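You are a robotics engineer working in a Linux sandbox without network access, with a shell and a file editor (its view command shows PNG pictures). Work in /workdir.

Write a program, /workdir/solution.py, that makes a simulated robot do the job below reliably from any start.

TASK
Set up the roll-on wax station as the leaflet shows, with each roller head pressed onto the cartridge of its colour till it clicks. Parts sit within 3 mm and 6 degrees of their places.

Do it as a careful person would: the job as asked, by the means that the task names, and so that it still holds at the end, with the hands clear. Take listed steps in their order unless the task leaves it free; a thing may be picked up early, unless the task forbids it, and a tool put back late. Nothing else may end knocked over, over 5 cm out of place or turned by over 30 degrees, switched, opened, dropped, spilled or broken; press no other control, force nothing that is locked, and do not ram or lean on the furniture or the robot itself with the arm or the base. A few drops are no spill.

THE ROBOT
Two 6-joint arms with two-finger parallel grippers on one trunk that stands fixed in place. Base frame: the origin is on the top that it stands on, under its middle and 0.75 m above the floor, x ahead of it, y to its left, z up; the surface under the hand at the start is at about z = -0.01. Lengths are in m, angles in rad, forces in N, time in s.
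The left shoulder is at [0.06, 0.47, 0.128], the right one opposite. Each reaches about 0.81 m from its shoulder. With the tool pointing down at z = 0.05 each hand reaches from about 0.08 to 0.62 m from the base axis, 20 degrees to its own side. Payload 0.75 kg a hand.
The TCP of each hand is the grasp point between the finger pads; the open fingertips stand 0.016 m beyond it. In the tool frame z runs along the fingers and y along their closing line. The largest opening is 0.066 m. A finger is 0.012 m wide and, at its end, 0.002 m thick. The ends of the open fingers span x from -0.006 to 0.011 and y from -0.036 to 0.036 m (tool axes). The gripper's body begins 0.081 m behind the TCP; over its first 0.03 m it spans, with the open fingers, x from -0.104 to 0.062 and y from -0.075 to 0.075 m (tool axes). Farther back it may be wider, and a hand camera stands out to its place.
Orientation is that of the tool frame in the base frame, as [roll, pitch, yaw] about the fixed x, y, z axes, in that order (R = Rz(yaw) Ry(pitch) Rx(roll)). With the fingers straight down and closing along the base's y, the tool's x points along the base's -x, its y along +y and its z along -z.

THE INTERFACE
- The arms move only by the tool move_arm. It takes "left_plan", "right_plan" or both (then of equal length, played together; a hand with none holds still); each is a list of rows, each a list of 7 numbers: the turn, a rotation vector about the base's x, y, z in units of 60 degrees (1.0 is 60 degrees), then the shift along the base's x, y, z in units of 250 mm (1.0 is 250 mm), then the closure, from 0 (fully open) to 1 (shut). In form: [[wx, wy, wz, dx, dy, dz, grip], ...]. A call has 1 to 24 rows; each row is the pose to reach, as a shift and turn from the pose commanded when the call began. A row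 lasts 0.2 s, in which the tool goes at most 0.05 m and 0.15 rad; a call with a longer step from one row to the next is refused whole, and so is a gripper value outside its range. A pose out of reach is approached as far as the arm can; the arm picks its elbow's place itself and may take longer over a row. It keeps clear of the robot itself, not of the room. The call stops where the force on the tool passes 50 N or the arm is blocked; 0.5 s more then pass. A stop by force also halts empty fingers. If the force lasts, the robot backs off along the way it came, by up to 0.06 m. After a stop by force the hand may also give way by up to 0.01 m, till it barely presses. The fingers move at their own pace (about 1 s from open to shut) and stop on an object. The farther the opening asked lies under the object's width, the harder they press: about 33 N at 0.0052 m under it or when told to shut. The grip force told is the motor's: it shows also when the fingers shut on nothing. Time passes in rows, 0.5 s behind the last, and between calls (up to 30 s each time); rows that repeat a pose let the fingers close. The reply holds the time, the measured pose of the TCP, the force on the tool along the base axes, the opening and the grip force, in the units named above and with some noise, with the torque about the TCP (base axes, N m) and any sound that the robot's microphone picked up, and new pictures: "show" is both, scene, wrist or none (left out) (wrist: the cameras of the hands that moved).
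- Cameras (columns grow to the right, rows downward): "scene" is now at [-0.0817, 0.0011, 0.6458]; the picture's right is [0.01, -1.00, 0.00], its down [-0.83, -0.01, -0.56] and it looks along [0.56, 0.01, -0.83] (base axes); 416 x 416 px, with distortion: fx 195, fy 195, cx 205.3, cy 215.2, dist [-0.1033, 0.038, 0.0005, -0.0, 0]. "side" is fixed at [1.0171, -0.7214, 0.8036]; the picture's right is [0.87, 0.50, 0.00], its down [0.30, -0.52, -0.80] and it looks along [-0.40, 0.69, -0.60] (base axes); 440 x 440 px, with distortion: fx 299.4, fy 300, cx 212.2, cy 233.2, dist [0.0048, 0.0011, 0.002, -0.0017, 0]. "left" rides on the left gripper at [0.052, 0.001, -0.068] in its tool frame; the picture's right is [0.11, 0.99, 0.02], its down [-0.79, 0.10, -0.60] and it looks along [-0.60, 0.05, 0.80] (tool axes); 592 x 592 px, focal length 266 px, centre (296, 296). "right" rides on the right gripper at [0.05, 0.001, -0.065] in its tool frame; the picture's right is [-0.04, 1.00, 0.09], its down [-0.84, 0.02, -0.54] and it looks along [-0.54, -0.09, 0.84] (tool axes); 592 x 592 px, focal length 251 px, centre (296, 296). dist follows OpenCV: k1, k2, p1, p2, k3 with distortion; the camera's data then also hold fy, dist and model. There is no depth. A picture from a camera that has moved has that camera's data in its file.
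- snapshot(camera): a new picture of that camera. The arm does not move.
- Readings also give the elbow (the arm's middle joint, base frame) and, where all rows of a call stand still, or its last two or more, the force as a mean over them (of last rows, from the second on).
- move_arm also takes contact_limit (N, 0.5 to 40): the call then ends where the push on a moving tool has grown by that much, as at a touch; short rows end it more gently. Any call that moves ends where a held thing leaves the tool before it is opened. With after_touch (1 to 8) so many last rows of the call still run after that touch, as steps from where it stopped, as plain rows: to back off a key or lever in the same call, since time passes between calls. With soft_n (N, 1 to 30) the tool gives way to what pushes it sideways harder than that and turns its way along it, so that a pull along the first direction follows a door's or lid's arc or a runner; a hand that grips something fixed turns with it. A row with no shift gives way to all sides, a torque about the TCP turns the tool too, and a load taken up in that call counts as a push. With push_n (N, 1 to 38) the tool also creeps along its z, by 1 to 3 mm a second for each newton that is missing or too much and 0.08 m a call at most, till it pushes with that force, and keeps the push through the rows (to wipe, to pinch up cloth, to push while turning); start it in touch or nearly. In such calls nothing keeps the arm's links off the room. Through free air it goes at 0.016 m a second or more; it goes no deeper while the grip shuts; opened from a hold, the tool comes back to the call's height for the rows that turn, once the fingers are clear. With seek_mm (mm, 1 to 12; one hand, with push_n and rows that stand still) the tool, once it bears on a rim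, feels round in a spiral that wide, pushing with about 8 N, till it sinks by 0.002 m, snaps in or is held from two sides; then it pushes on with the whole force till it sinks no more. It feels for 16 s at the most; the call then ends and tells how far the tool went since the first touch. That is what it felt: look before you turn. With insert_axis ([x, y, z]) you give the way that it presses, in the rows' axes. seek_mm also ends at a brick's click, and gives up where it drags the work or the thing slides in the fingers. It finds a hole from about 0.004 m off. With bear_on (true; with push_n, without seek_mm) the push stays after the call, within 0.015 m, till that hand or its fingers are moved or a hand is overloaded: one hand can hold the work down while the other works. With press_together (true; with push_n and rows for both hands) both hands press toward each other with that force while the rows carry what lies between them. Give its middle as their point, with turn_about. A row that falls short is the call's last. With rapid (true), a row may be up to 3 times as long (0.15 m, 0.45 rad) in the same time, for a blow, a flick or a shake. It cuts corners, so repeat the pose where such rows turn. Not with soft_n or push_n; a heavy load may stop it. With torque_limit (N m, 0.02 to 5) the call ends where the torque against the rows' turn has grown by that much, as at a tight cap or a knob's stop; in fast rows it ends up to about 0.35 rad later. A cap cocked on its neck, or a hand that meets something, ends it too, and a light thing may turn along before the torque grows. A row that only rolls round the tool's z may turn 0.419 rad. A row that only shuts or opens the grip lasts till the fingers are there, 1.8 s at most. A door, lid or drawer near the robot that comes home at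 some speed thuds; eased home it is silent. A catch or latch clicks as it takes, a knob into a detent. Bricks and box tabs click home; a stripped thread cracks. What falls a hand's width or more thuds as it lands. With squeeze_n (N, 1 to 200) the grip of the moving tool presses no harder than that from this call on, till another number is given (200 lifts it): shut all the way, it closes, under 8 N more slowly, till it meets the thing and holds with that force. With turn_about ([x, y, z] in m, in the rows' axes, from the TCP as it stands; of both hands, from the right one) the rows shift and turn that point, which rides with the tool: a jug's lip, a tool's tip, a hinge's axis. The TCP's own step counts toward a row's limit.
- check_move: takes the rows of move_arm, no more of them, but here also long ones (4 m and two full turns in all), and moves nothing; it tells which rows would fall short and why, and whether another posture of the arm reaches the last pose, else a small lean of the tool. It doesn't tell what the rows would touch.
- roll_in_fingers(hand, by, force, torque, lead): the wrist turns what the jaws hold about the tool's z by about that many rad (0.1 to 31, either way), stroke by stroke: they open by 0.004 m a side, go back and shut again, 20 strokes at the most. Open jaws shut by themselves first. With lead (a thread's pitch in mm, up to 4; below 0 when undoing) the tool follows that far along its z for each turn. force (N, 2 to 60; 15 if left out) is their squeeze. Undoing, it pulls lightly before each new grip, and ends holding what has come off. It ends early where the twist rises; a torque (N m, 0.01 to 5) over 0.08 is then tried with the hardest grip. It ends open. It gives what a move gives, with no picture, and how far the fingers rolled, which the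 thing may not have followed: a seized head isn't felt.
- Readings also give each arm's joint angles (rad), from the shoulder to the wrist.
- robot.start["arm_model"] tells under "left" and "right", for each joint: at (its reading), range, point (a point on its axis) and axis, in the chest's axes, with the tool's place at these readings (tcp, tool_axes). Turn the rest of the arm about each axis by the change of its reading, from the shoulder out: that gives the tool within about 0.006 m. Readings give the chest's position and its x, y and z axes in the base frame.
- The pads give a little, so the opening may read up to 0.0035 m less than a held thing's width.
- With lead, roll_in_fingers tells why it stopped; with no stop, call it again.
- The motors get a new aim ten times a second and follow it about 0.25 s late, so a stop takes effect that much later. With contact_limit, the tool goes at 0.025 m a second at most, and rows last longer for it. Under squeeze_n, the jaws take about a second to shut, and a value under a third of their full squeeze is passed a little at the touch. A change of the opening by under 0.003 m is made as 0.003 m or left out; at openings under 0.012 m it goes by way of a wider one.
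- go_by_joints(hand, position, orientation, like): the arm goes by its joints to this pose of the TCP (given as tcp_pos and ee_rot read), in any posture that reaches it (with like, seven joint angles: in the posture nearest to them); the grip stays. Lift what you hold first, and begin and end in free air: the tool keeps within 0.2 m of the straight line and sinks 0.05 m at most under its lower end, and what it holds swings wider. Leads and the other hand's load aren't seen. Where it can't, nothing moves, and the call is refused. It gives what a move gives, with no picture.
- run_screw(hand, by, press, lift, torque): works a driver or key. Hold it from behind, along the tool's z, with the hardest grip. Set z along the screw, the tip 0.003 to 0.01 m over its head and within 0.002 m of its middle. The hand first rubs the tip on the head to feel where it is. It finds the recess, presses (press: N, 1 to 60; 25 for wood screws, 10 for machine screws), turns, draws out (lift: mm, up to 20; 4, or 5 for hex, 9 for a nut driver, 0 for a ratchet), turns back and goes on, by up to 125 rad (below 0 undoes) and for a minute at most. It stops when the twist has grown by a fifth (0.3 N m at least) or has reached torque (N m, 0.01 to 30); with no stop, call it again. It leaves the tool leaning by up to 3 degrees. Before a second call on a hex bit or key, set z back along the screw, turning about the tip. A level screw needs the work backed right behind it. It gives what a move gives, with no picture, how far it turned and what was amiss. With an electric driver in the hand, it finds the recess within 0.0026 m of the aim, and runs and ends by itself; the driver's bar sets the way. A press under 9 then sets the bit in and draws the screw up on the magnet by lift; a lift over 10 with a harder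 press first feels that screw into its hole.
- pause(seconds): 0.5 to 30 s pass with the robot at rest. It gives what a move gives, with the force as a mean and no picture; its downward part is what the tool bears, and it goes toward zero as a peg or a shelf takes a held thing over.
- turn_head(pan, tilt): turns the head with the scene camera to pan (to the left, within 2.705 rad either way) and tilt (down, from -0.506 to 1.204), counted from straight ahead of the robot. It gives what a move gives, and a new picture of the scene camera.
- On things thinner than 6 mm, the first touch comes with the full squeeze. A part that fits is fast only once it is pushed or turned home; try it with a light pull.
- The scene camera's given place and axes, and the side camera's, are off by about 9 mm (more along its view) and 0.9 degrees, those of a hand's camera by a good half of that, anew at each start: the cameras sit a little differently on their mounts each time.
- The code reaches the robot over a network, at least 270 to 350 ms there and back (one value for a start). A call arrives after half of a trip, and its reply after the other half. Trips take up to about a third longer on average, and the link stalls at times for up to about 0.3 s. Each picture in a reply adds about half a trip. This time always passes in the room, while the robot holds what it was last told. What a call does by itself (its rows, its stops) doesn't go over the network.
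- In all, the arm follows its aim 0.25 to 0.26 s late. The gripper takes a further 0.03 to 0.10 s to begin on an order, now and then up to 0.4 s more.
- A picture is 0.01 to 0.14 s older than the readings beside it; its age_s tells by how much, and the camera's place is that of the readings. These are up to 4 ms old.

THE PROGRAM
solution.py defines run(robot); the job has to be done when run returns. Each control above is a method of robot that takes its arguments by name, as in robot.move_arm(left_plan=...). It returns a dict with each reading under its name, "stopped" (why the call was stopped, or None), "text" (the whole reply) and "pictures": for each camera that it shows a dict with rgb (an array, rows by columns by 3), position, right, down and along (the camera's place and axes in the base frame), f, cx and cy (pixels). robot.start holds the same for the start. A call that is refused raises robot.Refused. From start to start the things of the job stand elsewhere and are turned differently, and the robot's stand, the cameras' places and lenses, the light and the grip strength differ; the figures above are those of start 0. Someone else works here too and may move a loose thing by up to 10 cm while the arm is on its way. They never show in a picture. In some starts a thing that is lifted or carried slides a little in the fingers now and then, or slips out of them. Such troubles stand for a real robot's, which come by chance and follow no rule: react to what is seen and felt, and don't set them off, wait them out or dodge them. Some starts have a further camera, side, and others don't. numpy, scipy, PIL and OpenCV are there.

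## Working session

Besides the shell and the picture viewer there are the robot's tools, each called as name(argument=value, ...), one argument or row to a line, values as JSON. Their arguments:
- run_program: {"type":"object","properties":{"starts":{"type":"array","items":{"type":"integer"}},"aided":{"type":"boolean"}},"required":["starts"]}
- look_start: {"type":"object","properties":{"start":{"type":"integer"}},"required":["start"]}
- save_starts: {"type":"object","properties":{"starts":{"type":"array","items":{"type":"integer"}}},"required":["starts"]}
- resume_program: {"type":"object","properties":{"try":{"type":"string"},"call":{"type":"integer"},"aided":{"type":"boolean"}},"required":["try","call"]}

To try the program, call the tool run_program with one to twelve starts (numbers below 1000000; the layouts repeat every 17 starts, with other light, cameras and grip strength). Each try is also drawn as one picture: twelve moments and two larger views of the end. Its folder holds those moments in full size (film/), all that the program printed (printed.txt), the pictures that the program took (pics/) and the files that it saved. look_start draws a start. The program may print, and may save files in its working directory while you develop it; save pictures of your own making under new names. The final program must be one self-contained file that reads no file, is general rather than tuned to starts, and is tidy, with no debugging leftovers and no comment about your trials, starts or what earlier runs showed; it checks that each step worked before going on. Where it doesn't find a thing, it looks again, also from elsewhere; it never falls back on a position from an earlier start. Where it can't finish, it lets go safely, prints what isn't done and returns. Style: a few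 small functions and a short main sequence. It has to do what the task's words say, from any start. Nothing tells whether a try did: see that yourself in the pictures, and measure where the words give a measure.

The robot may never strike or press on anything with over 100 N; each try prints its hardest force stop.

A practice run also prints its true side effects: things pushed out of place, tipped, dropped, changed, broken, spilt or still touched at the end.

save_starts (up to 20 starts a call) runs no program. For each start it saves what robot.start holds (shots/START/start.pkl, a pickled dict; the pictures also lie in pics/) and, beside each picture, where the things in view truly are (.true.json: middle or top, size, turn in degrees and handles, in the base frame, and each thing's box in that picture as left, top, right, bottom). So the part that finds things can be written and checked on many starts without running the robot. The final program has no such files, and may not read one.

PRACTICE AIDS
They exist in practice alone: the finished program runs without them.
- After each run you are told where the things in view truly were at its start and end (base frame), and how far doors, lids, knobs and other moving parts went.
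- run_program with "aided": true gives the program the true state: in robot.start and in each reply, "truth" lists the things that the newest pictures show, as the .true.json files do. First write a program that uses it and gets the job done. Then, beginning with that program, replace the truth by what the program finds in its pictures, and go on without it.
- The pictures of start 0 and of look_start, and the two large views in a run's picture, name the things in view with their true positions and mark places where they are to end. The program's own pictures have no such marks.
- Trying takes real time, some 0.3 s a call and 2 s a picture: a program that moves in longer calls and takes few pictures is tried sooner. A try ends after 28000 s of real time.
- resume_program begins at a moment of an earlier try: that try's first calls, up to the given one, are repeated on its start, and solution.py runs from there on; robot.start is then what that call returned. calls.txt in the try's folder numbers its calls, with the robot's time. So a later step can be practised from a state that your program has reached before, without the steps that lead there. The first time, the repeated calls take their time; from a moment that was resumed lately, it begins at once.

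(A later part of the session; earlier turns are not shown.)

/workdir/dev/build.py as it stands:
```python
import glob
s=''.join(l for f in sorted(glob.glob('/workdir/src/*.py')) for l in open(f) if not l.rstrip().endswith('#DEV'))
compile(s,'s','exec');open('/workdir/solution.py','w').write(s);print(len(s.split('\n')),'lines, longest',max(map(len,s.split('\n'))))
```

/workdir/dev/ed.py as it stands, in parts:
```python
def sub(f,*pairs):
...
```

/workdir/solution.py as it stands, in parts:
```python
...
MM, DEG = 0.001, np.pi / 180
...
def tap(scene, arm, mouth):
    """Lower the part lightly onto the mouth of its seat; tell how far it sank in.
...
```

```bash
cd /workdir; ls runs | tail -22; cat dev/rep.py; ls runs/042_start76; cat runs/042_start76/printed.txt
```

```text
036_start61
036_start62
036_start63
037_start64
037_start65
037_start66
037_start67
037_start68
037_start69
038_start70
038_start71
038_start72
038_start73
038_start74
039_start71
040_start72
041_start73
042_start75
042_start76
042_start77
042_start78
042_start79
import sys,glob,re
for d in sorted(glob.glob(f'/workdir/runs/{sys.argv[1]}*/log.txt')):
    o=[];taps=0;L=open(d).read().split('\n')
    for k,l in enumerate(L):
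        w=l.split()
        if len(w)<2: continue
        if w[1]=='found': o.append(l.split('found')[1].replace(', ',' '))
        elif w[1]=='=====': n=re.split(' (left|right) ',l.split('===== ')[1]);o.append(f"| {n[0].split()[-1][:4]}{n[1][0].upper()}"+('*' if 'relay' in l else ''));taps=0;f=''
        elif w[1]=='TAP': taps+=1
        elif w[1]=='push': f=w[2]
        elif w[1]=='IN': o.append(f't{taps}f{f}z{l.split("[")[1].split()[2]}')
        elif w[1] in('TROUBLE','SEARCH','REVIEW') or w[1]=='STOP' and 'held thing' not in l or w[1]=='HEARD' and 'snap' not in l and 'stopped' not in l: o.append('\n    '+re.sub(r'array|; the commanded.*','',l)[:130]+'\n   ')
        elif w[1]=='CRASH': o.append('\n'+'\n'.join(x[:140] for x in L[k:] if x.strip() and '^^' not in x and ('dev limit' not in L[-3] or x==L[-3])))
    print(d.split('/')[-2],' '.join(o).replace('\n    \n','\n'))
calls.txt
film
film.png
pics
printed.txt
solution.py
The yellow head: it is not in sight.
The wax station is set up.
```

```bash
cd /workdir; sed -n 1,131p src/a_geometry.py; sed -n 1,84p src/b_shapes.py
```

```text
"""Set up the roll-on wax station: carton, warmers, cartridges, roller heads, covers.

The hands first photograph the table from many sides. These pictures calibrate both arms and
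show where each part lies. Every part is then picked, turned upright or passed to the other
hand by way of the table if need be, measured in the fingers, fitted and checked by eye.
Lengths are in metres unless marked as mm; poses are 4 x 4 matrices in the base frame.
"""
import contextlib
import functools
import itertools
from collections import namedtuple

import cv2
import numpy as np
from scipy.interpolate import BPoly
from scipy.ndimage import uniform_filter
from scipy.spatial.transform import Rotation

MM, DEG = 0.001, np.pi / 180
X, Y, Z = np.eye(3)
inv, norm = np.linalg.inv, np.linalg.norm
random = np.random.default_rng(0)


class Trouble(Exception):
    """A step did not work out; the text says what was seen or felt."""


FAILURES = (Trouble, ValueError, cv2.error)        # the last two: pictures that show too little to work with


# ---------------------------------------------------------------- geometry

def unit(v):
    return v / (norm(v, axis=-1, keepdims=True) + 1e-12)


def dot(a, b):
    return np.einsum("...i,...i", a, b)


def shift(v):
    T = np.eye(4)
    T[:3, 3] = v
    return T


def turn(v):
    T = np.eye(4)
    T[:3, :3] = cv2.Rodrigues(np.asarray(v, float))[0]
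    return T


def frame(origin, z, x):
    """The pose at origin with this z axis and its x axis as near to x as can be."""
    T = shift(origin)
    y = unit(np.cross(z, x))
    T[:3, :3] = np.c_[np.cross(y, unit(z)), y, unit(z)]
    return T


def swung(a, b, pivot):
    """The shortest turn about a point that brings direction a into direction b."""
    return shift(pivot) @ turn(unit(np.cross(a, b)) * np.arccos(min(a @ b, 1))) @ shift(-pivot)


def apply(T, points):
    return points @ T[:3, :3].T + T[:3, 3]


def difference(A, B):
    """Shift and turn that lead from pose A to pose B, along the base axes."""
    return np.r_[B[:3, 3] - A[:3, 3], Rotation.from_matrix(B[:3, :3] @ A[:3, :3].T).as_rotvec()]


def moved(T, step):
    return shift(T[:3, 3] + step[:3]) @ turn(step[3:6]) @ shift(-T[:3, 3]) @ T


def apart(A, B):
    """Distance and angle between two poses."""
    return norm(difference(A, B).reshape(2, 3), axis=1)


SIGNS = np.array(list(itertools.product((-1, 1), repeat=3)))


def block(foot, z0, z1, top=None, at=(0, 0)):
    """Corners of an upright block, given in mm by its foot's and its top's size."""
    size = np.where(SIGNS[:, 2:] > 0, top or foot, foot)
    return np.c_[SIGNS[:, :2] * size / 2 + at, np.where(SIGNS[:, 2] > 0, z1, z0)] * MM


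def fill(corners, gap):
    """Points throughout a block, about this far apart."""
    grid = corners.reshape(2, 2, 2, 3)
    for axis in range(3):
        a, b = np.moveaxis(grid, axis, 0)
        grid = np.linspace(a, b, 2 + int(norm(b - a, axis=-1).mean() / gap), axis=axis)
    return grid.reshape(-1, 3)


def faces(corners):
    """The six planes of a block (-x, +x, -y, +y, -z, +z) as rows of outward normal and offset."""
    planes = []
    for axis, sign in itertools.product(range(3), (-1, 1)):
        a, b, c, d = corners[SIGNS[:, axis] == sign]
        normal = unit(np.cross(d - a, c - b))
        normal *= np.sign(normal @ (a - corners.mean(0)))
        planes.append(np.r_[normal, -normal @ (a + b + c + d) / 4])
    return np.array(planes)


def clearance(points, solids, most=0.05):
    """How far at least each point is from the nearest of the solids (sets of planes), up to `most`."""
    rows, solids = np.ones((4, points.size // 3), np.float32), np.asarray(solids, np.float32)
    rows[:3] = points.reshape(-1, 3).T
    near = np.minimum(solids * rows.min(1, initial=9), solids * rows.max(1, initial=-9)).sum(2).max(1) < most
    return (solids[near] @ rows).max(1).min(0, initial=most).reshape(points.shape[:-1])


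def hidden(points, eyes, solids):
    """Which points lie behind one of the solids (sets of planes), seen from their eyes."""
    out = np.zeros(len(points), bool)
    for planes in solids:
        a, b = (planes[:, :3] @ p.T + planes[:, 3:] for p in (points, eyes))
        t = a / (a - b + 1e-12)
        out |= np.where(a > b, t, 0).max(0) < np.where(a > b, 1, t).min(0)
    return out


# ---------------------------------------------------------------- what the parts look like

class Shape:
    """Edge points and solids of a part about its middle: x is its width, y its depth, z up."""

    def __init__(self, model, scale, colour=None, per_edge=1):
        blocks, marks = MODELS[model]
        self.colour, self.per_edge = colour, per_edge
        self.contrast = 2 if model == "cover" else 6        # grey levels at which an edge counts half
        corners = np.vstack([c for c, _ in blocks]) * scale
        self.size = np.ptp(corners, axis=0)
        self.middle = middle = corners.min(0) + self.size / 2
        self.corners = corners - middle
        self.blocks = [c * scale - middle for c, _ in blocks]
        self.solids, rows = [], []
        for c, (_, radius) in zip(self.blocks, blocks):
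            rows += self.block_edges(faces(c), radius * MM * np.max(scale))
            self.solids.append(faces(c) + [0, 0, 0, (0.3 + 0.4 * radius) * MM])
        for c in marks:
            rows += self.mark_edges(c * scale - middle)
        self.points, self.along, self.face_a, self.face_b, self.radius = np.split(
            np.array(rows), [3, 6, 9, 12], axis=1)

    def spread(self, a, b):
        gap = np.clip(norm(b - a) / self.per_edge, 2 * MM, norm(self.size) ** 0.5 / 50)
        count = max(1, round(norm(b - a) / gap))
        return a + (b - a) * (np.arange(count)[:, None] + 0.5) / count

    def block_edges(self, planes, radius):
        ids = (SIGNS > 0) + [0, 2, 4]
        core = [np.linalg.solve(planes[i, :3], -planes[i, 3] - radius) for i in ids]
        return [np.r_[p, unit(core[j] - core[i]), planes[shared, :3].ravel(), radius]
                for i, j in itertools.combinations(range(8), 2)
                if len(shared := np.intersect1d(ids[i], ids[j])) == 2
                for p in self.spread(core[i], core[j])]

    def mark_edges(self, corners):
        normal = (np.ptp(corners, axis=0) < 1e-9) * np.sign(corners[0])
        return [np.r_[p, unit(b - a), normal, normal, 0]
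                for a, b in itertools.combinations(np.unique(corners, axis=0), 2)
                if np.count_nonzero(b - a) == 1 for p in self.spread(a, b)]


def rim(size, z, at=(0, 0)):
    return block(size, z, z, at=at)


def panels(width, z0, z1, depth):
    return [block((width, 0), z0, z1, at=(0, side * depth / 2)) for side in (-1, 1)]


def roller_head(width):
    ears = [(block((2.2, 11.5), 26, 31.3, at=(side * (width / 2 - 1.1), 0)), 0.5) for side in (-1, 1)]
    taper = block((52, 24), 14, 26, (1.08 * width - 4.8, 11.5))
    return [(block((52, 24), 0, 14), 0.4), (taper, 0), *ears], [rim((46.6, 18.6), 0)]


# The kit's drawing in mm; its true scale is measured on the dock. Each model lists its solid blocks
# with their edge radius, then its flat marks: rims, windows, labels.
BAYS, SLOT = [(-86, -16), (0, -16), (86, -16)], (0, 36)
MODELS = {
    "dock": ([(block((274, 112), 2.3, 40), 6.8)],
             [rim((66.6, 38.6), 40, bay) for bay in BAYS] + [rim((76.5, 18.5), 40, SLOT)]),
    "carton": ([(block((76, 18), 0, 100), 0)], []),
    "warmer": ([(block((66, 38), 0, 100), 4)], [rim((52.6, 24.6), 100)] + panels(13.1, 38.6, 82.9, 38)),
    "cartridge": ([(block((52, 24), 0, 100), 3), (block((46, 18), 96, 110), 2.2)], panels(38.5, 9.4, 50.3, 24)),
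    "wide head": roller_head(46), "medium head": roller_head(29), "narrow head": roller_head(16),
    "cover": ([(block((58.4, 30.2), 1, 55.6), 0)], []),
}

# How each kind of part is fitted, in the leaflet's order. In mm: the height at which its foot rests
# in the holder, how far it slides to get there, how far above that it is clear of the station, and
# how far down on it the fingertips may reach. In N: the hardest squeeze and the hardest push.
Fitting = namedtuple("Fitting", "holder rest depth hover holds squeeze push")
FITTINGS = {
    "carton": Fitting("dock", 15.5, 24.5, 52, (74, 40), 3, 4),
    "warmer": Fitting("dock", 15.5, 24.5, 52, (82, 40), 200, 12),
    "cartridge": Fitting("warmer", 15.5, 84.5, 112, (87.5, 42), 200, 45),
    "head": Fitting("cartridge", 103, 7, 35, (3,), 200, 45),
    "cover": Fitting("warmer", 100, 34.3, 76, (34, 15), 18, 5),
}
TALL = ("carton", "warmer", "cartridge")
# Parts that may need a firm press from above: where the fingertips bear on them, and how far apart.
PRESSED_AT = {"cartridge": (110, 0), "head": (20.5, 17)}
```

```bash
cd /workdir; cat dev/ed.py; python3 - <<'E'
import glob,re,collections
c=collections.Counter()
for f in glob.glob('runs/0[234]*/log.txt'):
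    kind=None
    for l in open(f):
        w=l.split()
        if len(w)>2 and w[1]=='=====': kind=re.split(' (left|right) ',l.split('===== ')[1])[0].split()[-1]
        if len(w)>2 and w[1]=='HEARD' and ('snap' in l or 'click' in l): c[kind, 'snap' in l, 'click' in l]+=1
print(c)
E
grep -h -B4 -A3 "snap" runs/037_start64/log.txt | cut -c1-150
```

```text
def sub(f,*pairs):
    p=[x for x in __import__('glob').glob(f'/workdir/src/{f}*.py')][0];s=open(p).read()
    for a,b in zip(pairs[::2],pairs[1::2]):
        if isinstance(a,tuple):
            i=s.index(a[0]);j=s.index(a[1],i+1) if a[1] else len(s);s=s[:i]+b+s[j:]
        else:
            assert s.count(a)==1,(s.count(a),a);s=s.replace(a,b)
    open(p,'w').write(s)
Counter({('head', True, False): 87})
1048   over [-0.34 -0.87 4.2 0.1 -0.03 -0.13] [ 0.08  0.23 -0.58 -0.06  0.45  0.2 ] [ 0.46  1.    1.    1.   -1.   -1.  ] [ 0.1  -0.    0.03 -0.04  0.
1052   settled [0.53 -0 4.5 0.12 -0.03 0.1] [ 0.07 -0.03 -0.24 -0.07  0.37 -0.04] [-1.   -0.06 -1.   -0.32  1.   -1.  ] [ 0.04 -0.07  0.12 -0.05  0.04
1054   down [-0.6 -0.23 -2.9 -0.16 0.25 0.31] [-0.01 -0.19 -0.3  -0.03  0.18 -0.33] [-1.    1.    1.   -0.54 -1.    0.41] [ 0.04 -0.07  0.12 -0.05  0.
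1054 TAP head 1 [-0 0] [-0.6 -0.23 -2.9 -0.16 0.25 0.31] [-0.1 0.4 3.6] droop 0.0 0.0222 32.9
1056 HEARD heard: snap
1056 push 3 [0.23 0.16 1.0 -0.16 0.25 0.33] [-0.1 -1.6 4.6] [0 0]
1081   fit dock [-0.06 -0.02 -0.05 -0.01 0 0.05] 0.80 0.80 [43.0 0 27.0] #101
1081   track warmer [0.05 0.68 -0.22 0.01 -0 -0.18] [28.6 17.6 47.8] [31.0 19.0 54.0] #102
--
1128   over [0.33 -1.1 13.0 -0.41 -1.0 -0.11] [-0.13 -0.81 -0.41  0.09  0.12 -0.  ] [-1.   -1.    1.   -0.33 -1.    0.51] [-0.02 -0.03  0.06 -0.03 -0.
1132   settled [0.82 -0.27 1.3 -0.06 -0.07 0.1] [ 0.02  0.14  0.11 -0.   -0.33 -0.12] [ 0.61 -1.   -0.08 -1.   -0.81  1.  ] [ 0.01  0.02  0.22 -0.05 -
1135   down [0.96 -0.63 -2.3 -0.44 -0.73 0.14] [ 0.   -0.5   0.24 -0.03 -0.58 -0.2 ] [ 0.65 -0.62  1.   -0.39 -1.   -1.  ] [ 0.01  0.02  0.22 -0.05 -0
1135 TAP head 1 [-0 0] [0.96 -0.63 -2.3 -0.44 -0.73 0.14] [2.8 5.2 4.8] droop 0.6 0.0222 33.1
1136 HEARD heard: snap
1136 push 3 [-0.32 0.28 1.0 -0.18 -0.23 0.19] [-0.1 1.0 6.1] [0 0]
1159   fit dock [-0.1 0.1 -0.08 -0.01 -0.03 -0.05] 0.77 0.77 [47.0 19.0 88.0] #116
1159   track warmer [0.26 0.16 0.31 0 0.01 -0.12] [43.4 25.8 47.2] [45.0 29.0 50.0] #117
--
1210   over [1.2 0.74 2.2 0.08 -0.01 0.06] [-0.12 -0.17  0.42 -0.08 -0.28 -0.17] [ 0.11  1.    1.   -1.   -1.    1.  ] [0. 0. 0. 0. 0. 0.]
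1213   settled [0.11 0.01 2.9 -0.02 -0.22 -0.09] [ 0.03  0.15 -0.21 -0.09  0.27  0.13] [-0.86  1.   -1.    0.46  0.91 -1.  ] [ 0.02  0.09 -0.19  0.03 
1215   down [-0.7 0.62 -4.9 0.1 0.23 0.03] [-0.04 -0.03 -0.16  0.03 -0.06 -0.07] [-0.83  1.    1.    0.46 -1.   -1.  ] [ 0.02  0.09 -0.19  0.03  0.08 
1215 TAP head 0 [0 0] [-0.7 0.62 -4.9 0.1 0.23 0.03] [0.5 0.3 5.0] droop 0.0 0.0222 32.8
1217 HEARD heard: snap
1217 push 3 [0.18 -0.21 0.4 -0.14 0.11 0.15] [-1.0 -1.0 4.9] [0 0]
1235   fit dock [-0.02 0.33 0.26 -0 0.01 -0.06] 0.83 0.83 [99.0 49.0 43.0] #127
1235   track warmer [-0.18 0.43 0.42 0.03 -0 0.11] [38.9 45.7 23.7] [48.0 48.0 29.0] #128
```

```bash
cd /workdir/dev; python3 - <<'E'
from ed import sub
sub('h_',
"    force, step, trim, stalls, done, arm.clicked = 3, 5 * MM, np.zeros(3), 0, False, False\n",
"    force, step, trim, stalls, done = 3, 5 * MM, np.zeros(3), 0, False\n",
"""        height -= progress
        if done or stuck or tipping or height < -6 * MM:
""",
"""        seated = done and (part.kind != "head" or force > 10)       # a light catch clicks before the head is down
        height -= progress
        if seated or stuck or tipping or height < -6 * MM:
""",
"""        arm.clicked = False
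        depths.append(tap(scene, arm, mouth))
""","""        depths.append(tap(scene, arm, mouth))
""",
"""        if arm.clicked and part.kind == "head":
            return True
        if depths[-1] > promising:
""","""        if depths[-1] > promising or arm.clicked:
""",
"""    arm.bias, arm.droop = np.zeros(6), 0
""","""    arm.bias, arm.droop, arm.clicked = np.zeros(6), 0, False
""")
E
cd ..; python3 dev/build.py; diff solution.py solution_042.py
```

```text
1664 lines, longest 120
1198c1198
<     arm.bias, arm.droop, arm.clicked = np.zeros(6), 0, False
---
>     arm.bias, arm.droop = np.zeros(6), 0
1460c1460
<     force, step, trim, stalls, done = 3, 5 * MM, np.zeros(3), 0, False
---
>     force, step, trim, stalls, done, arm.clicked = 3, 5 * MM, np.zeros(3), 0, False, False
1473d1472
<         seated = done and (part.kind != "head" or force > 10)       # a light catch clicks before the head is down
1475c1474
<         if seated or stuck or tipping or height < -6 * MM:
---
>         if done or stuck or tipping or height < -6 * MM:
1493a1493
>         arm.clicked = False
1495c1495,1497
<         if depths[-1] > promising or arm.clicked:
---
>         if arm.clicked and part.kind == "head":
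>             return True
>         if depths[-1] > promising:
```

run_program(
  starts=[80,81,82,83,84,85],
)

```text
start 80: the program ran to its end; ended at 1501 s after 934 calls; force stops 0; side effects: none; picture: runs/043_start80/film.png
truly, at the start (base frame, m): wax strip carton middle [0.3, 0.308, 0.052], turned 90.0 degrees; roll-on warmer middle [0.526, 0.304, 0.05], turned -51.0 degrees; honey wax cartridge middle [0.477, -0.3, 0.057], turned 139.0 degrees; roller cover middle [0.328, 0.151, 0.03], turned 147.0 degrees; roll-on warmer middle [0.497, 0.207, 0.052], turned -147.0 degrees; rose wax cartridge middle [0.359, -0.286, 0.057], turned -93.0 degrees; roller cover middle [0.303, 0.403, 0.027], turned 46.0 degrees; roll-on warmer middle [0.445, 0.14, 0.052], turned 54.0 degrees; aloe wax cartridge middle [0.477, -0.231, 0.057], turned -101.0 degrees; roller cover middle [0.151, 0.025, 0.022], turned -44.0 degrees; wide roller head middle [0.308, -0.319, 0.019], turned -91.0 degrees; medium roller head middle [0.279, -0.469, 0.011], turned -107.0 degrees; narrow roller head middle [0.317, -0.23, 0.019], turned -91.0 degrees; wax warmer dock middle [0.357, -0.036, 0.022], turned -90.0 degrees; wax kit board middle [0.357, -0.036, 0.005], turned -90.0 degrees
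truly, at the end (base frame, m): wax strip carton middle [0.393, -0.037, 0.068], turned 89.0 degrees; roll-on warmer middle [0.341, -0.121, 0.068], turned -90.0 degrees; honey wax cartridge middle [0.341, 0.05, 0.089], turned 90.0 degrees; roller cover middle [0.341, 0.049, 0.146], turned 90.0 degrees; roll-on warmer middle [0.341, 0.049, 0.068], turned 90.0 degrees; rose wax cartridge middle [0.34, -0.035, 0.089], turned -91.0 degrees; roller cover middle [0.34, -0.034, 0.146], turned -91.0 degrees; roll-on warmer middle [0.341, -0.035, 0.068], turned 90.0 degrees; aloe wax cartridge middle [0.341, -0.121, 0.089], turned -90.0 degrees; roller cover middle [0.341, -0.121, 0.146], turned -90.0 degrees; wide roller head middle [0.341, 0.05, 0.152], turned -90.0 degrees; medium roller head middle [0.34, -0.035, 0.153], turned -90.0 degrees; narrow roller head middle [0.341, -0.121, 0.152], turned -90.0 degrees
The wax station is set up.

start 81: the program ran to its end; ended at 1326 s after 661 calls; force stops 0; side effects: none; picture: runs/043_start81/film.png
truly, at the start (base frame, m): wax strip carton middle [0.298, 0.344, 0.055], turned 86.0 degrees; roll-on warmer middle [0.501, 0.377, 0.055], turned -110.0 degrees; honey wax cartridge middle [0.431, -0.345, 0.06], turned -39.0 degrees; roller cover middle [0.322, 0.247, 0.034], turned -114.0 degrees; roll-on warmer middle [0.393, 0.257, 0.055], turned 174.0 degrees; rose wax cartridge middle [0.458, 0.125, 0.06], turned -169.0 degrees; roller cover middle [0.248, 0.245, 0.034], turned -94.0 degrees; roll-on warmer middle [0.452, 0.05, 0.055], turned 101.0 degrees; aloe wax cartridge middle [0.333, -0.356, 0.06], turned -82.0 degrees; roller cover middle [0.223, -0.028, 0.034], turned 51.0 degrees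; wide roller head middle [0.25, -0.432, 0.01], turned -19.0 degrees; medium roller head middle [0.282, -0.34, 0.023], turned 81.0 degrees; narrow roller head middle [0.29, -0.171, 0.023], turned 96.0 degrees; wax warmer dock middle [0.333, 0.007, 0.026], turned -94.0 degrees; wax kit board middle [0.333, 0.007, 0.01], turned -94.0 degrees
truly, at the end (base frame, m): wax strip carton middle [0.367, 0.004, 0.071], turned 86.0 degrees; roll-on warmer middle [0.317, 0.009, 0.071], turned 86.0 degrees; honey wax cartridge middle [0.323, 0.091, 0.091], turned 86.0 degrees; roller cover middle [0.316, 0.009, 0.146], turned -94.0 degrees; roll-on warmer middle [0.312, -0.074, 0.071], turned 86.0 degrees; rose wax cartridge middle [0.316, 0.009, 0.091], turned 86.0 degrees; roller cover middle [0.323, 0.091, 0.146], turned -95.0 degrees; roll-on warmer middle [0.323, 0.091, 0.071], turned 86.0 degrees; aloe wax cartridge middle [0.312, -0.074, 0.091], turned 87.0 degrees; roller cover middle [0.312, -0.074, 0.146], turned 86.0 degrees; wide roller head middle [0.323, 0.091, 0.152], turned -95.0 degrees; medium roller head middle [0.316, 0.009, 0.152], turned 86.0 degrees; narrow roller head middle [0.312, -0.074, 0.152], turned 86.0 degrees
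The wax station is set up.

start 82: the program ran to its end; ended at 1550 s after 690 calls; force stops 0; side effects: none; picture: runs/043_start82/film.png
truly, at the start (base frame, m): wax strip carton middle [0.321, 0.331, 0.052], turned 83.0 degrees; roll-on warmer middle [0.474, 0.284, 0.052], turned 131.0 degrees; honey wax cartridge middle [0.395, -0.483, 0.008], turned 155.0 degrees; roller cover middle [0.332, 0.229, 0.031], turned -87.0 degrees; roll-on warmer middle [0.394, 0.251, 0.052], turned -172.0 degrees; rose wax cartridge middle [0.446, -0.108, 0.056], turned -116.0 degrees; roller cover middle [0.266, 0.237, 0.031], turned -97.0 degrees; roll-on warmer middle [0.477, 0.04, 0.052], turned 82.0 degrees; aloe wax cartridge middle [0.43, -0.319, 0.056], turned -173.0 degrees; roller cover middle [0.241, 0.095, 0.031], turned 14.0 degrees; wide roller head middle [0.259, -0.257, 0.02], turned 83.0 degrees; medium roller head middle [0.275, -0.188, 0.02], turned 89.0 degrees; narrow roller head middle [0.262, -0.321, 0.02], turned -104.0 degrees; wax warmer dock middle [0.338, -0.002, 0.023], turned -97.0 degrees; wax kit board middle [0.338, -0.002, 0.007], turned -97.0 degrees; wax station leaflet middle [0.599, -0.105, 0.129], turned -97.0 degrees
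truly, at the end (base frame, m): wax strip carton middle [0.371, -0.006, 0.067], turned 83.0 degrees; roll-on warmer middle [0.323, -0.001, 0.067], turned 83.0 degrees; honey wax cartridge middle [0.333, 0.081, 0.087], turned 82.0 degrees; roller cover middle [0.332, 0.08, 0.141], turned 83.0 degrees; roll-on warmer middle [0.313, -0.082, 0.067], turned 83.0 degrees; rose wax cartridge middle [0.322, -0.001, 0.087], turned -97.0 degrees; roller cover middle [0.322, 0.0, 0.141], turned 83.0 degrees; roll-on warmer middle [0.333, 0.081, 0.067], turned 83.0 degrees; aloe wax cartridge middle [0.312, -0.081, 0.087], turned -97.0 degrees; roller cover middle [0.312, -0.082, 0.141], turned 83.0 degrees; wide roller head middle [0.333, 0.081, 0.148], turned 82.0 degrees; medium roller head middle [0.322, -0.001, 0.148], turned -97.0 degrees; narrow roller head middle [0.312, -0.081, 0.148], turned 83.0 degrees
The yellow head: it is no longer where it was seen.
The wax station is set up.

start 83: the program ran to its end; ended at 1599 s after 759 calls; force stops 0; side effects: none; picture: runs/043_start83/film.png
truly, at the start (base frame, m): wax strip carton middle [0.295, 0.264, 0.052], turned 87.0 degrees; roll-on warmer middle [0.416, 0.226, 0.052], turned 19.0 degrees; honey wax cartridge middle [0.431, -0.43, 0.056], turned 74.0 degrees; roller cover middle [0.319, 0.168, 0.031], turned -137.0 degrees; roll-on warmer middle [0.486, 0.283, 0.052], turned 129.0 degrees; rose wax cartridge middle [0.316, -0.418, 0.056], turned -139.0 degrees; roller cover middle [0.248, 0.168, 0.031], turned -93.0 degrees; roll-on warmer middle [0.45, 0.028, 0.052], turned -85.0 degrees; aloe wax cartridge middle [0.436, -0.177, 0.056], turned -115.0 degrees; roller cover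 middle [0.179, 0.028, 0.028], turned 153.0 degrees; wide roller head middle [0.285, -0.222, 0.02], turned -103.0 degrees; medium roller head middle [0.238, -0.496, 0.008], turned -17.0 degrees; narrow roller head middle [0.29, -0.313, 0.02], turned -97.0 degrees; wax warmer dock middle [0.335, -0.059, 0.024], turned -93.0 degrees; wax kit board middle [0.335, -0.059, 0.008], turned -93.0 degrees; wax station leaflet middle [0.603, -0.11, 0.13], turned -92.0 degrees
truly, at the end (base frame, m): wax strip carton middle [0.368, -0.06, 0.066], turned 87.0 degrees; roll-on warmer middle [0.32, -0.058, 0.066], turned -93.0 degrees; honey wax cartridge middle [0.323, 0.022, 0.086], turned 87.0 degrees; roller cover middle [0.319, -0.057, 0.139], turned -93.0 degrees; roll-on warmer middle [0.323, 0.021, 0.066], turned 87.0 degrees; rose wax cartridge middle [0.319, -0.057, 0.086], turned -93.0 degrees; roller cover middle [0.322, 0.021, 0.139], turned -93.0 degrees; roll-on warmer middle [0.317, -0.137, 0.066], turned -93.0 degrees; aloe wax cartridge middle [0.316, -0.137, 0.086], turned -93.0 degrees; roller cover middle [0.317, -0.137, 0.139], turned 88.0 degrees; wide roller head middle [0.323, 0.022, 0.145], turned -92.0 degrees; medium roller head middle [0.319, -0.057, 0.145], turned -93.0 degrees; narrow roller head middle [0.316, -0.137, 0.145], turned -92.0 degrees
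The pink head: it is no longer where it was seen.
The cover: it tipped in the fingers when it was pushed.
The wax station is set up.

start 84: the program ran to its end; ended at 1379 s after 693 calls; force stops 0; side effects: none; picture: runs/043_start84/film.png
truly, at the start (base frame, m): wax strip carton middle [0.244, 0.294, 0.05], turned 97.0 degrees; roll-on warmer middle [0.323, 0.271, 0.05], turned -113.0 degrees; honey wax cartridge middle [0.578, -0.272, 0.02], turned 7.0 degrees; roller cover middle [0.289, 0.211, 0.03], turned -54.0 degrees; roll-on warmer middle [0.431, 0.302, 0.05], turned -50.0 degrees; rose wax cartridge middle [0.469, -0.138, 0.055], turned 42.0 degrees; roller cover middle [0.215, 0.192, 0.03], turned -83.0 degrees; roll-on warmer middle [0.436, -0.011, 0.05], turned -75.0 degrees; aloe wax cartridge middle [0.456, -0.437, 0.047], turned -65.0 degrees; roller cover middle [0.215, 0.03, 0.03], turned -95.0 degrees; wide roller head middle [0.328, -0.29, 0.019], turned 95.0 degrees; medium roller head middle [0.309, -0.464, 0.007], turned -14.0 degrees; narrow roller head middle [0.329, -0.184, 0.019], turned 110.0 degrees; wax warmer dock middle [0.338, -0.016, 0.022], turned -83.0 degrees; wax kit board middle [0.338, -0.016, 0.007], turned -83.0 degrees; wax station leaflet middle [0.603, 0.033, 0.129], turned -81.0 degrees
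truly, at the end (base frame, m): wax strip carton middle [0.369, -0.012, 0.065], turned 97.0 degrees; roll-on warmer middle [0.322, -0.019, 0.065], turned -83.0 degrees; honey wax cartridge middle [0.312, 0.061, 0.084], turned 98.0 degrees; roller cover middle [0.323, -0.019, 0.137], turned -83.0 degrees; roll-on warmer middle [0.312, 0.061, 0.065], turned -83.0 degrees; rose wax cartridge middle [0.322, -0.019, 0.084], turned 97.0 degrees; roller cover middle [0.312, 0.061, 0.137], turned -82.0 degrees; roll-on warmer middle [0.332, -0.097, 0.065], turned -83.0 degrees; aloe wax cartridge middle [0.332, -0.098, 0.084], turned 97.0 degrees; roller cover middle [0.331, -0.097, 0.137], turned -83.0 degrees; wide roller head middle [0.312, 0.061, 0.143], turned 97.0 degrees; medium roller head middle [0.322, -0.019, 0.143], turned -83.0 degrees; narrow roller head middle [0.332, -0.098, 0.143], turned 97.0 degrees
The wax station is set up.

start 85: the program ran to its end; ended at 1549 s after 920 calls; force stops 0; side effects: none; picture: runs/043_start85/film.png
truly, at the start (base frame, m): wax strip carton middle [0.298, 0.307, 0.045], turned 95.0 degrees; roll-on warmer middle [0.399, 0.446, 0.038], turned 158.0 degrees; honey wax cartridge middle [0.521, -0.345, 0.05], turned 42.0 degrees; roller cover middle [0.347, 0.213, 0.024], turned 130.0 degrees; roll-on warmer middle [0.494, 0.251, 0.045], turned -163.0 degrees; rose wax cartridge middle [0.474, 0.105, 0.05], turned -60.0 degrees; roller cover middle [0.196, 0.351, 0.022], turned 126.0 degrees; roll-on warmer middle [0.482, 0.03, 0.045], turned 54.0 degrees; aloe wax cartridge middle [0.634, -0.388, 0.002], turned 103.0 degrees; roller cover middle [0.285, -0.002, 0.024], turned 7.0 degrees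; wide roller head middle [0.329, -0.439, 0.001], turned -172.0 degrees; medium roller head middle [0.361, -0.357, 0.014], turned 95.0 degrees; narrow roller head middle [0.369, -0.194, 0.014], turned 78.0 degrees
truly, at the end (base frame, m): wax strip carton middle [0.414, -0.012, 0.06], turned 95.0 degrees; roll-on warmer middle [0.365, -0.015, 0.06], turned 95.0 degrees; honey wax cartridge middle [0.359, 0.066, 0.08], turned 95.0 degrees; roller cover middle [0.365, -0.015, 0.134], turned 95.0 degrees; roll-on warmer middle [0.371, -0.096, 0.06], turned 94.0 degrees; rose wax cartridge middle [0.365, -0.015, 0.08], turned -85.0 degrees; roller cover middle [0.358, 0.066, 0.134], turned 95.0 degrees; roll-on warmer middle [0.359, 0.066, 0.06], turned 95.0 degrees; aloe wax cartridge middle [0.371, -0.096, 0.08], turned -85.0 degrees; roller cover middle [0.372, -0.096, 0.134], turned 95.0 degrees; wide roller head middle [0.359, 0.066, 0.14], turned -86.0 degrees; medium roller head middle [0.365, -0.015, 0.14], turned -85.0 degrees; narrow roller head middle [0.371, -0.096, 0.14], turned 94.0 degrees
The wax station is set up.
```

View /workdir/runs/043_start83/film.png

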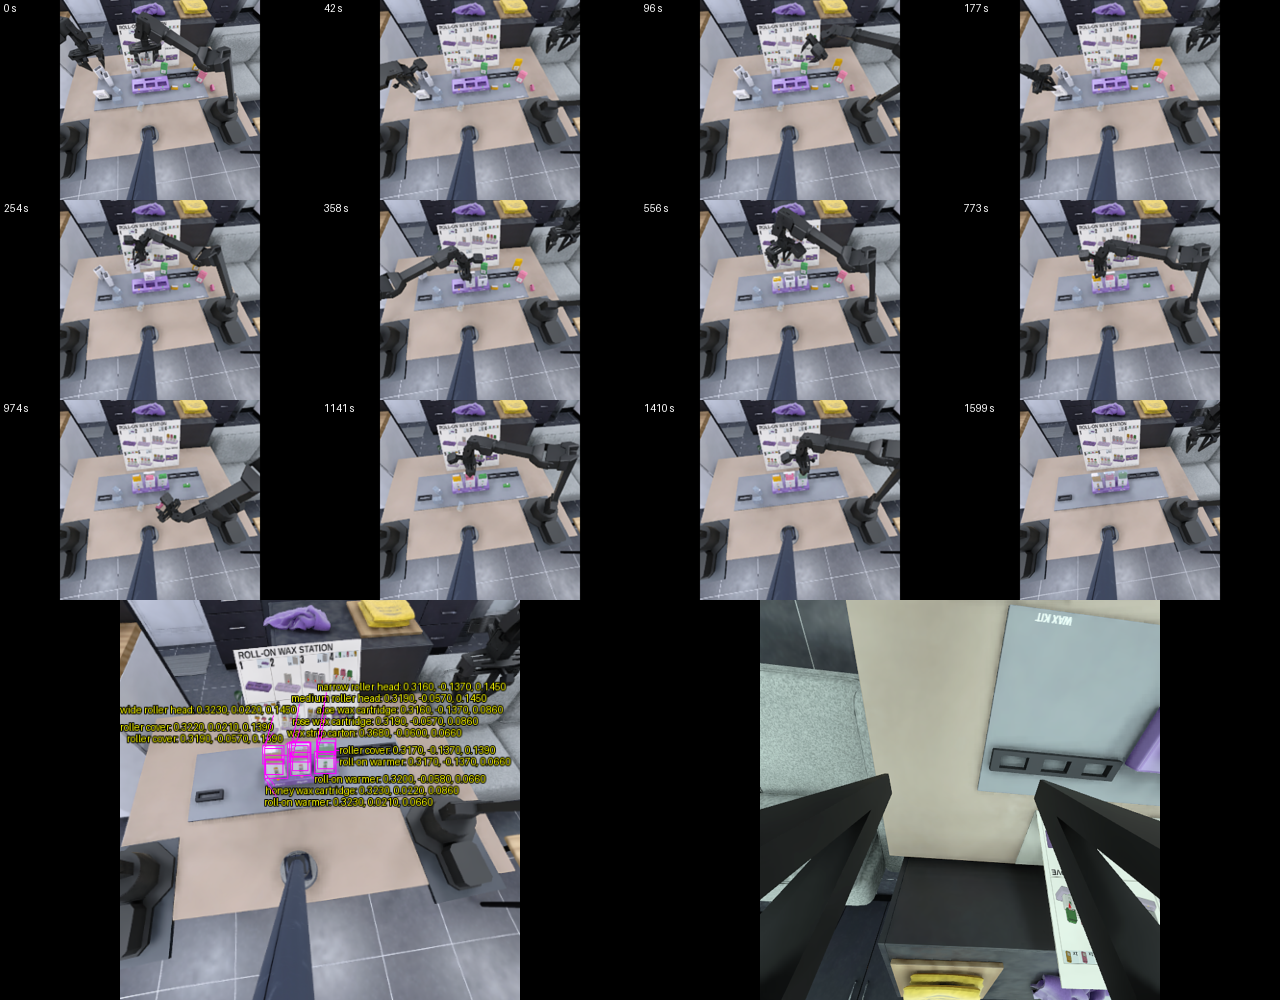

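```bash
cd /workdir; cp solution.py solution_043.py; cp -r src src_043
```

```text
(no output)
```

run_program(
  starts=[86,87,88,89,90,91],
)

```text
start 86: the program ran to its end; ended at 1640 s after 995 calls; force stops 0; side effects: none; picture: runs/044_start86/film.png
truly, at the start (base frame, m): wax strip carton middle [0.265, 0.322, 0.051], turned 95.0 degrees; roll-on warmer middle [0.448, 0.442, 0.044], turned 30.0 degrees; honey wax cartridge middle [0.481, -0.145, 0.056], turned 64.0 degrees; roller cover middle [0.308, 0.227, 0.03], turned 55.0 degrees; roll-on warmer middle [0.456, 0.341, 0.051], turned -30.0 degrees; rose wax cartridge middle [0.492, -0.293, 0.056], turned 21.0 degrees; roller cover middle [0.197, 0.383, 0.03], turned -100.0 degrees; roll-on warmer middle [0.423, 0.234, 0.051], turned -81.0 degrees; aloe wax cartridge middle [0.602, -0.365, 0.007], turned -70.0 degrees; roller cover middle [0.256, -0.009, 0.03], turned 120.0 degrees; wide roller head middle [0.336, -0.332, 0.019], turned 85.0 degrees; medium roller head middle [0.326, -0.268, 0.019], turned 95.0 degrees; narrow roller head middle [0.327, -0.191, 0.019], turned 99.0 degrees; wax warmer dock middle [0.351, -0.002, 0.023], turned -85.0 degrees; wax kit board middle [0.351, -0.002, 0.006], turned -85.0 degrees; wax station leaflet middle [0.62, 0.01, 0.128], turned -86.0 degrees
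truly, at the end (base frame, m): wax strip carton middle [0.384, 0.001, 0.067], turned 95.0 degrees; roll-on warmer middle [0.328, 0.078, 0.067], turned -85.0 degrees; honey wax cartridge middle [0.327, 0.079, 0.087], turned 95.0 degrees; roller cover middle [0.334, -0.005, 0.141], turned 95.0 degrees; roll-on warmer middle [0.335, -0.004, 0.067], turned -85.0 degrees; rose wax cartridge middle [0.335, -0.004, 0.087], turned 95.0 degrees; roller cover middle [0.328, 0.078, 0.141], turned 95.0 degrees; roll-on warmer middle [0.342, -0.085, 0.067], turned -85.0 degrees; aloe wax cartridge middle [0.342, -0.085, 0.087], turned -85.0 degrees; roller cover middle [0.342, -0.086, 0.141], turned -85.0 degrees; wide roller head middle [0.327, 0.078, 0.148], turned -85.0 degrees; medium roller head middle [0.335, -0.004, 0.148], turned -85.0 degrees; narrow roller head middle [0.342, -0.085, 0.148], turned 95.0 degrees
The green cartridge: the right arm stopped in row 20 (right hand): the held thing left the tool; the commanded pose is now the measured one.
The wax station is set up.

start 87: the program ran to its end; ended at 1208 s after 643 calls; force stops 0; side effects: none; picture: runs/044_start87/film.png
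truly, at the start (base frame, m): wax strip carton middle [0.259, 0.255, 0.05], turned 94.0 degrees; roll-on warmer middle [0.319, 0.373, 0.042], turned -162.0 degrees; honey wax cartridge middle [0.397, -0.481, 0.047], turned -168.0 degrees; roller cover middle [0.288, 0.16, 0.03], turned 94.0 degrees; roll-on warmer middle [0.417, 0.382, 0.042], turned -33.0 degrees; rose wax cartridge middle [0.437, -0.18, 0.055], turned -29.0 degrees; roller cover middle [0.224, 0.155, 0.03], turned -86.0 degrees; roll-on warmer middle [0.439, 0.102, 0.05], turned -91.0 degrees; aloe wax cartridge middle [0.521, -0.363, 0.047], turned 112.0 degrees; roller cover middle [0.136, 0.0, 0.022], turned -19.0 degrees; wide roller head middle [0.313, -0.325, 0.019], turned 86.0 degrees; medium roller head middle [0.237, -0.494, 0.007], turned 158.0 degrees; narrow roller head middle [0.299, -0.238, 0.019], turned 87.0 degrees; wax warmer dock middle [0.335, -0.06, 0.022], turned -86.0 degrees; wax kit board middle [0.335, -0.06, 0.006], turned -86.0 degrees; wax station leaflet middle [0.605, -0.09, 0.129], turned -88.0 degrees
truly, at the end (base frame, m): wax strip carton middle [0.367, -0.058, 0.065], turned 94.0 degrees; roll-on warmer middle [0.325, -0.14, 0.065], turned 94.0 degrees; honey wax cartridge middle [0.314, 0.019, 0.084], turned -86.0 degrees; roller cover middle [0.313, 0.018, 0.137], turned 94.0 degrees; roll-on warmer middle [0.319, -0.06, 0.065], turned -86.0 degrees; rose wax cartridge middle [0.319, -0.061, 0.084], turned 94.0 degrees; roller cover middle [0.319, -0.06, 0.137], turned -86.0 degrees; roll-on warmer middle [0.314, 0.018, 0.065], turned -86.0 degrees; aloe wax cartridge middle [0.325, -0.14, 0.084], turned 94.0 degrees; roller cover middle [0.325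, -0.14, 0.137], turned -86.0 degrees; wide roller head middle [0.314, 0.019, 0.143], turned 94.0 degrees; medium roller head middle [0.319, -0.061, 0.143], turned 94.0 degrees; narrow roller head middle [0.325, -0.14, 0.143], turned 94.0 degrees
The wax station is set up.

start 88: the program ran to its end; ended at 1181 s after 576 calls; force stops 0; side effects: none; picture: runs/044_start88/film.png
truly, at the start (base frame, m): wax strip carton middle [0.351, 0.395, 0.053], turned 83.0 degrees; roll-on warmer middle [0.461, -0.321, 0.053], turned -43.0 degrees; honey wax cartridge middle [0.532, 0.441, 0.058], turned 73.0 degrees; roller cover middle [0.382, 0.284, 0.031], turned -20.0 degrees; roll-on warmer middle [0.544, 0.309, 0.053], turned 34.0 degrees; rose wax cartridge middle [0.415, -0.148, 0.058], turned 83.0 degrees; roller cover middle [0.294, 0.297, 0.031], turned -97.0 degrees; roll-on warmer middle [0.497, 0.128, 0.053], turned 26.0 degrees; aloe wax cartridge middle [0.332, -0.312, 0.058], turned 73.0 degrees; roller cover middle [0.255, -0.009, 0.031], turned 12.0 degrees; wide roller head middle [0.286, -0.217, 0.02], turned -97.0 degrees; medium roller head middle [0.276, -0.301, 0.02], turned -97.0 degrees; narrow roller head middle [0.321, -0.127, 0.02], turned -96.0 degrees; wax warmer dock middle [0.368, 0.048, 0.024], turned -97.0 degrees; wax kit board middle [0.368, 0.048, 0.007], turned -97.0 degrees
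truly, at the end (base frame, m): wax strip carton middle [0.403, 0.044, 0.069], turned 83.0 degrees; roll-on warmer middle [0.342, -0.035, 0.069], turned 83.0 degrees; honey wax cartridge middle [0.362, 0.135, 0.09], turned -97.0 degrees; roller cover middle [0.351, 0.049, 0.147], turned -97.0 degrees; roll-on warmer middle [0.352, 0.05, 0.069], turned -97.0 degrees; rose wax cartridge middle [0.351, 0.049, 0.09], turned 83.0 degrees; roller cover middle [0.362, 0.135, 0.147], turned -97.0 degrees; roll-on warmer middle [0.362, 0.134, 0.069], turned -97.0 degrees; aloe wax cartridge middle [0.342, -0.035, 0.09], turned 83.0 degrees; roller cover middle [0.342, -0.035, 0.147], turned 83.0 degrees; wide roller head middle [0.362, 0.135, 0.153], turned 84.0 degrees; medium roller head middle [0.351, 0.049, 0.153], turned -97.0 degrees; narrow roller head middle [0.342, -0.035, 0.153], turned -97.0 degrees
The wax station is set up.

start 89: the program ran to its end; ended at 1526 s after 1017 calls; force stops 0; side effects: none; picture: runs/044_start89/film.png
truly, at the start (base frame, m): wax strip carton middle [0.226, 0.309, 0.053], turned 96.0 degrees; roll-on warmer middle [0.366, 0.364, 0.053], turned 173.0 degrees; honey wax cartridge middle [0.361, -0.366, 0.058], turned 135.0 degrees; roller cover middle [0.276, 0.211, 0.031], turned 96.0 degrees; roll-on warmer middle [0.405, 0.292, 0.053], turned 174.0 degrees; rose wax cartridge middle [0.435, -0.059, 0.058], turned -26.0 degrees; roller cover middle [0.138, 0.353, 0.031], turned -9.0 degrees; roll-on warmer middle [0.412, 0.032, 0.053], turned 100.0 degrees; aloe wax cartridge middle [0.485, -0.282, 0.058], turned 131.0 degrees; roller cover middle [0.143, -0.104, 0.012], turned 123.0 degrees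; wide roller head middle [0.319, -0.284, 0.02], turned 103.0 degrees; medium roller head middle [0.295, -0.22, 0.02], turned -85.0 degrees; narrow roller head middle [0.313, -0.378, 0.02], turned -81.0 degrees; wax warmer dock middle [0.32, -0.018, 0.024], turned -84.0 degrees; wax kit board middle [0.32, -0.018, 0.007], turned -84.0 degrees; wax station leaflet middle [0.582, 0.011, 0.129], turned -83.0 degrees
truly, at the end (base frame, m): wax strip carton middle [0.355, -0.015, 0.068], turned 97.0 degrees; roll-on warmer middle [0.313, -0.103, 0.068], turned 97.0 degrees; honey wax cartridge middle [0.295, 0.063, 0.089], turned -84.0 degrees; roller cover middle [0.313, -0.103, 0.144], turned 97.0 degrees; roll-on warmer middle [0.304, -0.02, 0.068], turned 96.0 degrees; rose wax cartridge middle [0.304, -0.02, 0.089], turned 96.0 degrees; roller cover middle [0.296, 0.062, 0.144], turned 96.0 degrees; roll-on warmer middle [0.296, 0.063, 0.068], turned 96.0 degrees; aloe wax cartridge middle [0.313, -0.102, 0.089], turned -84.0 degrees; roller cover middle [0.304, -0.021, 0.144], turned 97.0 degrees; wide roller head middle [0.295, 0.062, 0.15], turned -84.0 degrees; medium roller head middle [0.304, -0.021, 0.151], turned 97.0 degrees; narrow roller head middle [0.313, -0.102, 0.15], turned 97.0 degrees
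The wax station is set up.

start 90: the program ran to its end; ended at 1579 s after 900 calls; force stops 0; side effects: none; picture: runs/044_start90/film.png
truly, at the start (base frame, m): wax strip carton middle [0.29, 0.247, 0.046], turned -92.0 degrees; roll-on warmer middle [0.328, 0.356, 0.038], turned -144.0 degrees; honey wax cartridge middle [0.446, -0.168, 0.05], turned -165.0 degrees; roller cover middle [0.316, 0.105, 0.025], turned -122.0 degrees; roll-on warmer middle [0.479, 0.191, 0.046], turned -63.0 degrees; rose wax cartridge middle [0.313, -0.425, 0.05], turned -168.0 degrees; roller cover middle [0.243, 0.148, 0.025], turned -92.0 degrees; roll-on warmer middle [0.441, -0.019, 0.046], turned 144.0 degrees; aloe wax cartridge middle [0.539, -0.465, 0.002], turned -88.0 degrees; roller cover middle [0.12, -0.115, 0.017], turned 25.0 degrees; wide roller head middle [0.287, -0.354, 0.014], turned 89.0 degrees; medium roller head middle [0.207, -0.52, 0.001], turned 86.0 degrees; narrow roller head middle [0.294, -0.272, 0.014], turned 73.0 degrees; wax warmer dock middle [0.334, -0.085, 0.017], turned -92.0 degrees; wax kit board middle [0.334, -0.085, 0.001], turned -92.0 degrees; wax station leaflet middle [0.605, -0.108, 0.123], turned -92.0 degrees
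truly, at the end (base frame, m): wax strip carton middle [0.368, -0.086, 0.061], turned 88.0 degrees; roll-on warmer middle [0.316, -0.165, 0.061], turned 88.0 degrees; honey wax cartridge middle [0.322, -0.003, 0.081], turned -93.0 degrees; roller cover middle [0.322, -0.002, 0.135], turned -93.0 degrees; roll-on warmer middle [0.318, -0.083, 0.061], turned -92.0 degrees; rose wax cartridge middle [0.318, -0.084, 0.081], turned -92.0 degrees; roller cover middle [0.317, -0.083, 0.135], turned -92.0 degrees; roll-on warmer middle [0.322, -0.002, 0.061], turned 88.0 degrees; aloe wax cartridge middle [0.317, -0.165, 0.081], turned 88.0 degrees; roller cover middle [0.317, -0.165, 0.135], turned -92.0 degrees; wide roller head middle [0.322, -0.003, 0.142], turned 87.0 degrees; medium roller head middle [0.318, -0.084, 0.142], turned -92.0 degrees; narrow roller head middle [0.317, -0.165, 0.142], turned -92.0 degrees
The wax station is set up.

start 91: the program ran to its end; ended at 1340 s after 702 calls; force stops 0; side effects: none; picture: runs/044_start91/film.png
truly, at the start (base frame, m): wax strip carton middle [0.293, 0.255, 0.051], turned 89.0 degrees; roll-on warmer middle [0.382, 0.309, 0.051], turned 129.0 degrees; honey wax cartridge middle [0.34, -0.355, 0.056], turned -84.0 degrees; roller cover middle [0.32, 0.152, 0.03], turned 81.0 degrees; roll-on warmer middle [0.399, 0.252, 0.051], turned -150.0 degrees; rose wax cartridge middle [0.443, -0.073, 0.056], turned 100.0 degrees; roller cover middle [0.25, 0.158, 0.03], turned -91.0 degrees; roll-on warmer middle [0.382, 0.135, 0.051], turned -1.0 degrees; aloe wax cartridge middle [0.451, -0.322, 0.056], turned 88.0 degrees; roller cover middle [0.136, -0.101, 0.023], turned 140.0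 degrees; wide roller head middle [0.264, -0.492, 0.007], turned -8.0 degrees; medium roller head middle [0.297, -0.379, 0.02], turned 86.0 degrees; narrow roller head middle [0.311, -0.239, 0.02], turned 89.0 degrees; wax warmer dock middle [0.345, -0.067, 0.023], turned -91.0 degrees; wax kit board middle [0.345, -0.067, 0.007], turned -91.0 degrees; wax station leaflet middle [0.61, -0.065, 0.129], turned -91.0 degrees
truly, at the end (base frame, m): wax strip carton middle [0.379, -0.068, 0.066], turned 89.0 degrees; roll-on warmer middle [0.33, -0.066, 0.066], turned 89.0 degrees; honey wax cartridge middle [0.33, 0.013, 0.085], turned -91.0 degrees; roller cover middle [0.33, 0.013, 0.139], turned 89.0 degrees; roll-on warmer middle [0.331, 0.013, 0.066], turned 89.0 degrees; rose wax cartridge middle [0.33, -0.067, 0.085], turned 89.0 degrees; roller cover middle [0.331, -0.067, 0.139], turned -91.0 degrees; roll-on warmer middle [0.329, -0.147, 0.066], turned -91.0 degrees; aloe wax cartridge middle [0.329, -0.148, 0.085], turned 89.0 degrees; roller cover middle [0.329, -0.148, 0.139], turned -91.0 degrees; wide roller head middle [0.33, 0.013, 0.145], turned -91.0 degrees; medium roller head middle [0.33, -0.067, 0.145], turned -91.0 degrees; narrow roller head middle [0.329, -0.148, 0.145], turned 89.0 degrees
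The wax station is set up.
```

```bash
cd /workdir; cmp solution.py runs/044_start91/solution.py && cmp solution.py runs/043_start80/solution.py && echo same; grep -nE "open\(|pickle|LOG|DEV|truth|KEEP|dump|np\.load|imread|imwrite|import os|sleep" solution.py; grep -n "#" solution.py | cut -c1-150; python3 -m pyflakes solution.py 2>&1 | head; grep -n -i -E "left the tool|thud|stopped" runs/04[34]_*/calls.txt | cut -c1-200 | head; head -3 runs/044_start86/calls.txt | cut -c1-200
```

```text
same
29:FAILURES = (Trouble, ValueError, cv2.error)        # the last two: pictures that show too little to work with
32:# ---------------------------------------------------------------- geometry
132:# ---------------------------------------------------------------- what the parts look like
140:        self.contrast = 2 if model == "cover" else 6        # grey levels at which an edge counts half
189:# The kit's drawing in mm; its true scale is measured on the dock. Each model lists its solid blocks
190:# with their edge radius, then its flat marks: rims, windows, labels.
202:# How each kind of part is fitted, in the leaflet's order. In mm: the height at which its foot rests
203:# in the holder, how far it slides to get there, how far above that it is clear of the station, and
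204:# how far down on it the fingertips may reach. In N: the hardest squeeze and the hardest push.
214:# Parts that may need a firm press from above: where the fingertips bear on them, and how far apart.
218:# ---------------------------------------------------------------- the arms
224:STIFFNESS = np.array([43, 265, 227, 78, 37, 10.4])      # N m / rad
226:ELBOW_ROOM = 0.25                                       # from the shoulder's axis
425:# ---------------------------------------------------------------- pictures and edge fitting
569:# ---------------------------------------------------------------- survey and calibration
571:# Tool poses of the left hand (the right one mirrors them): x, y, z in cm, lean about x and y, roll.
655:# ---------------------------------------------------------------- finding the things
658:ENOUGH = 0.58        # the share of its outline that proves a part to be there
678:        self.fitted, self.pressed, self.setbacks = False, False, []        # setbacks: the moves that failed
940:# ---------------------------------------------------------------- planning
948:DETOUR = 2          # cost of putting a part down on its way
949:Grip = namedtuple("Grip", "tool width opening cost")        # tool: the tool's pose in the part's frame
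1187:# ---------------------------------------------------------------- keeping track of the things
1189:# By how many mm and degrees a thing may seem to be off: when it is at rest, and when its seat guides it.
1200:        arm.jump(arm.goal)        # a stop of the other arm resets this one's command, too
1338:# ---------------------------------------------------------------- handling the parts
1473:        seated = done and (part.kind != "head" or force > 10)       # a light catch clicks before the head is down
1565:# ---------------------------------------------------------------- the job
python3.13: No module named pyflakes
1 1.5 s go_by_joints
2 3.9 s go_by_joints
3 7.6 s move_arm
```

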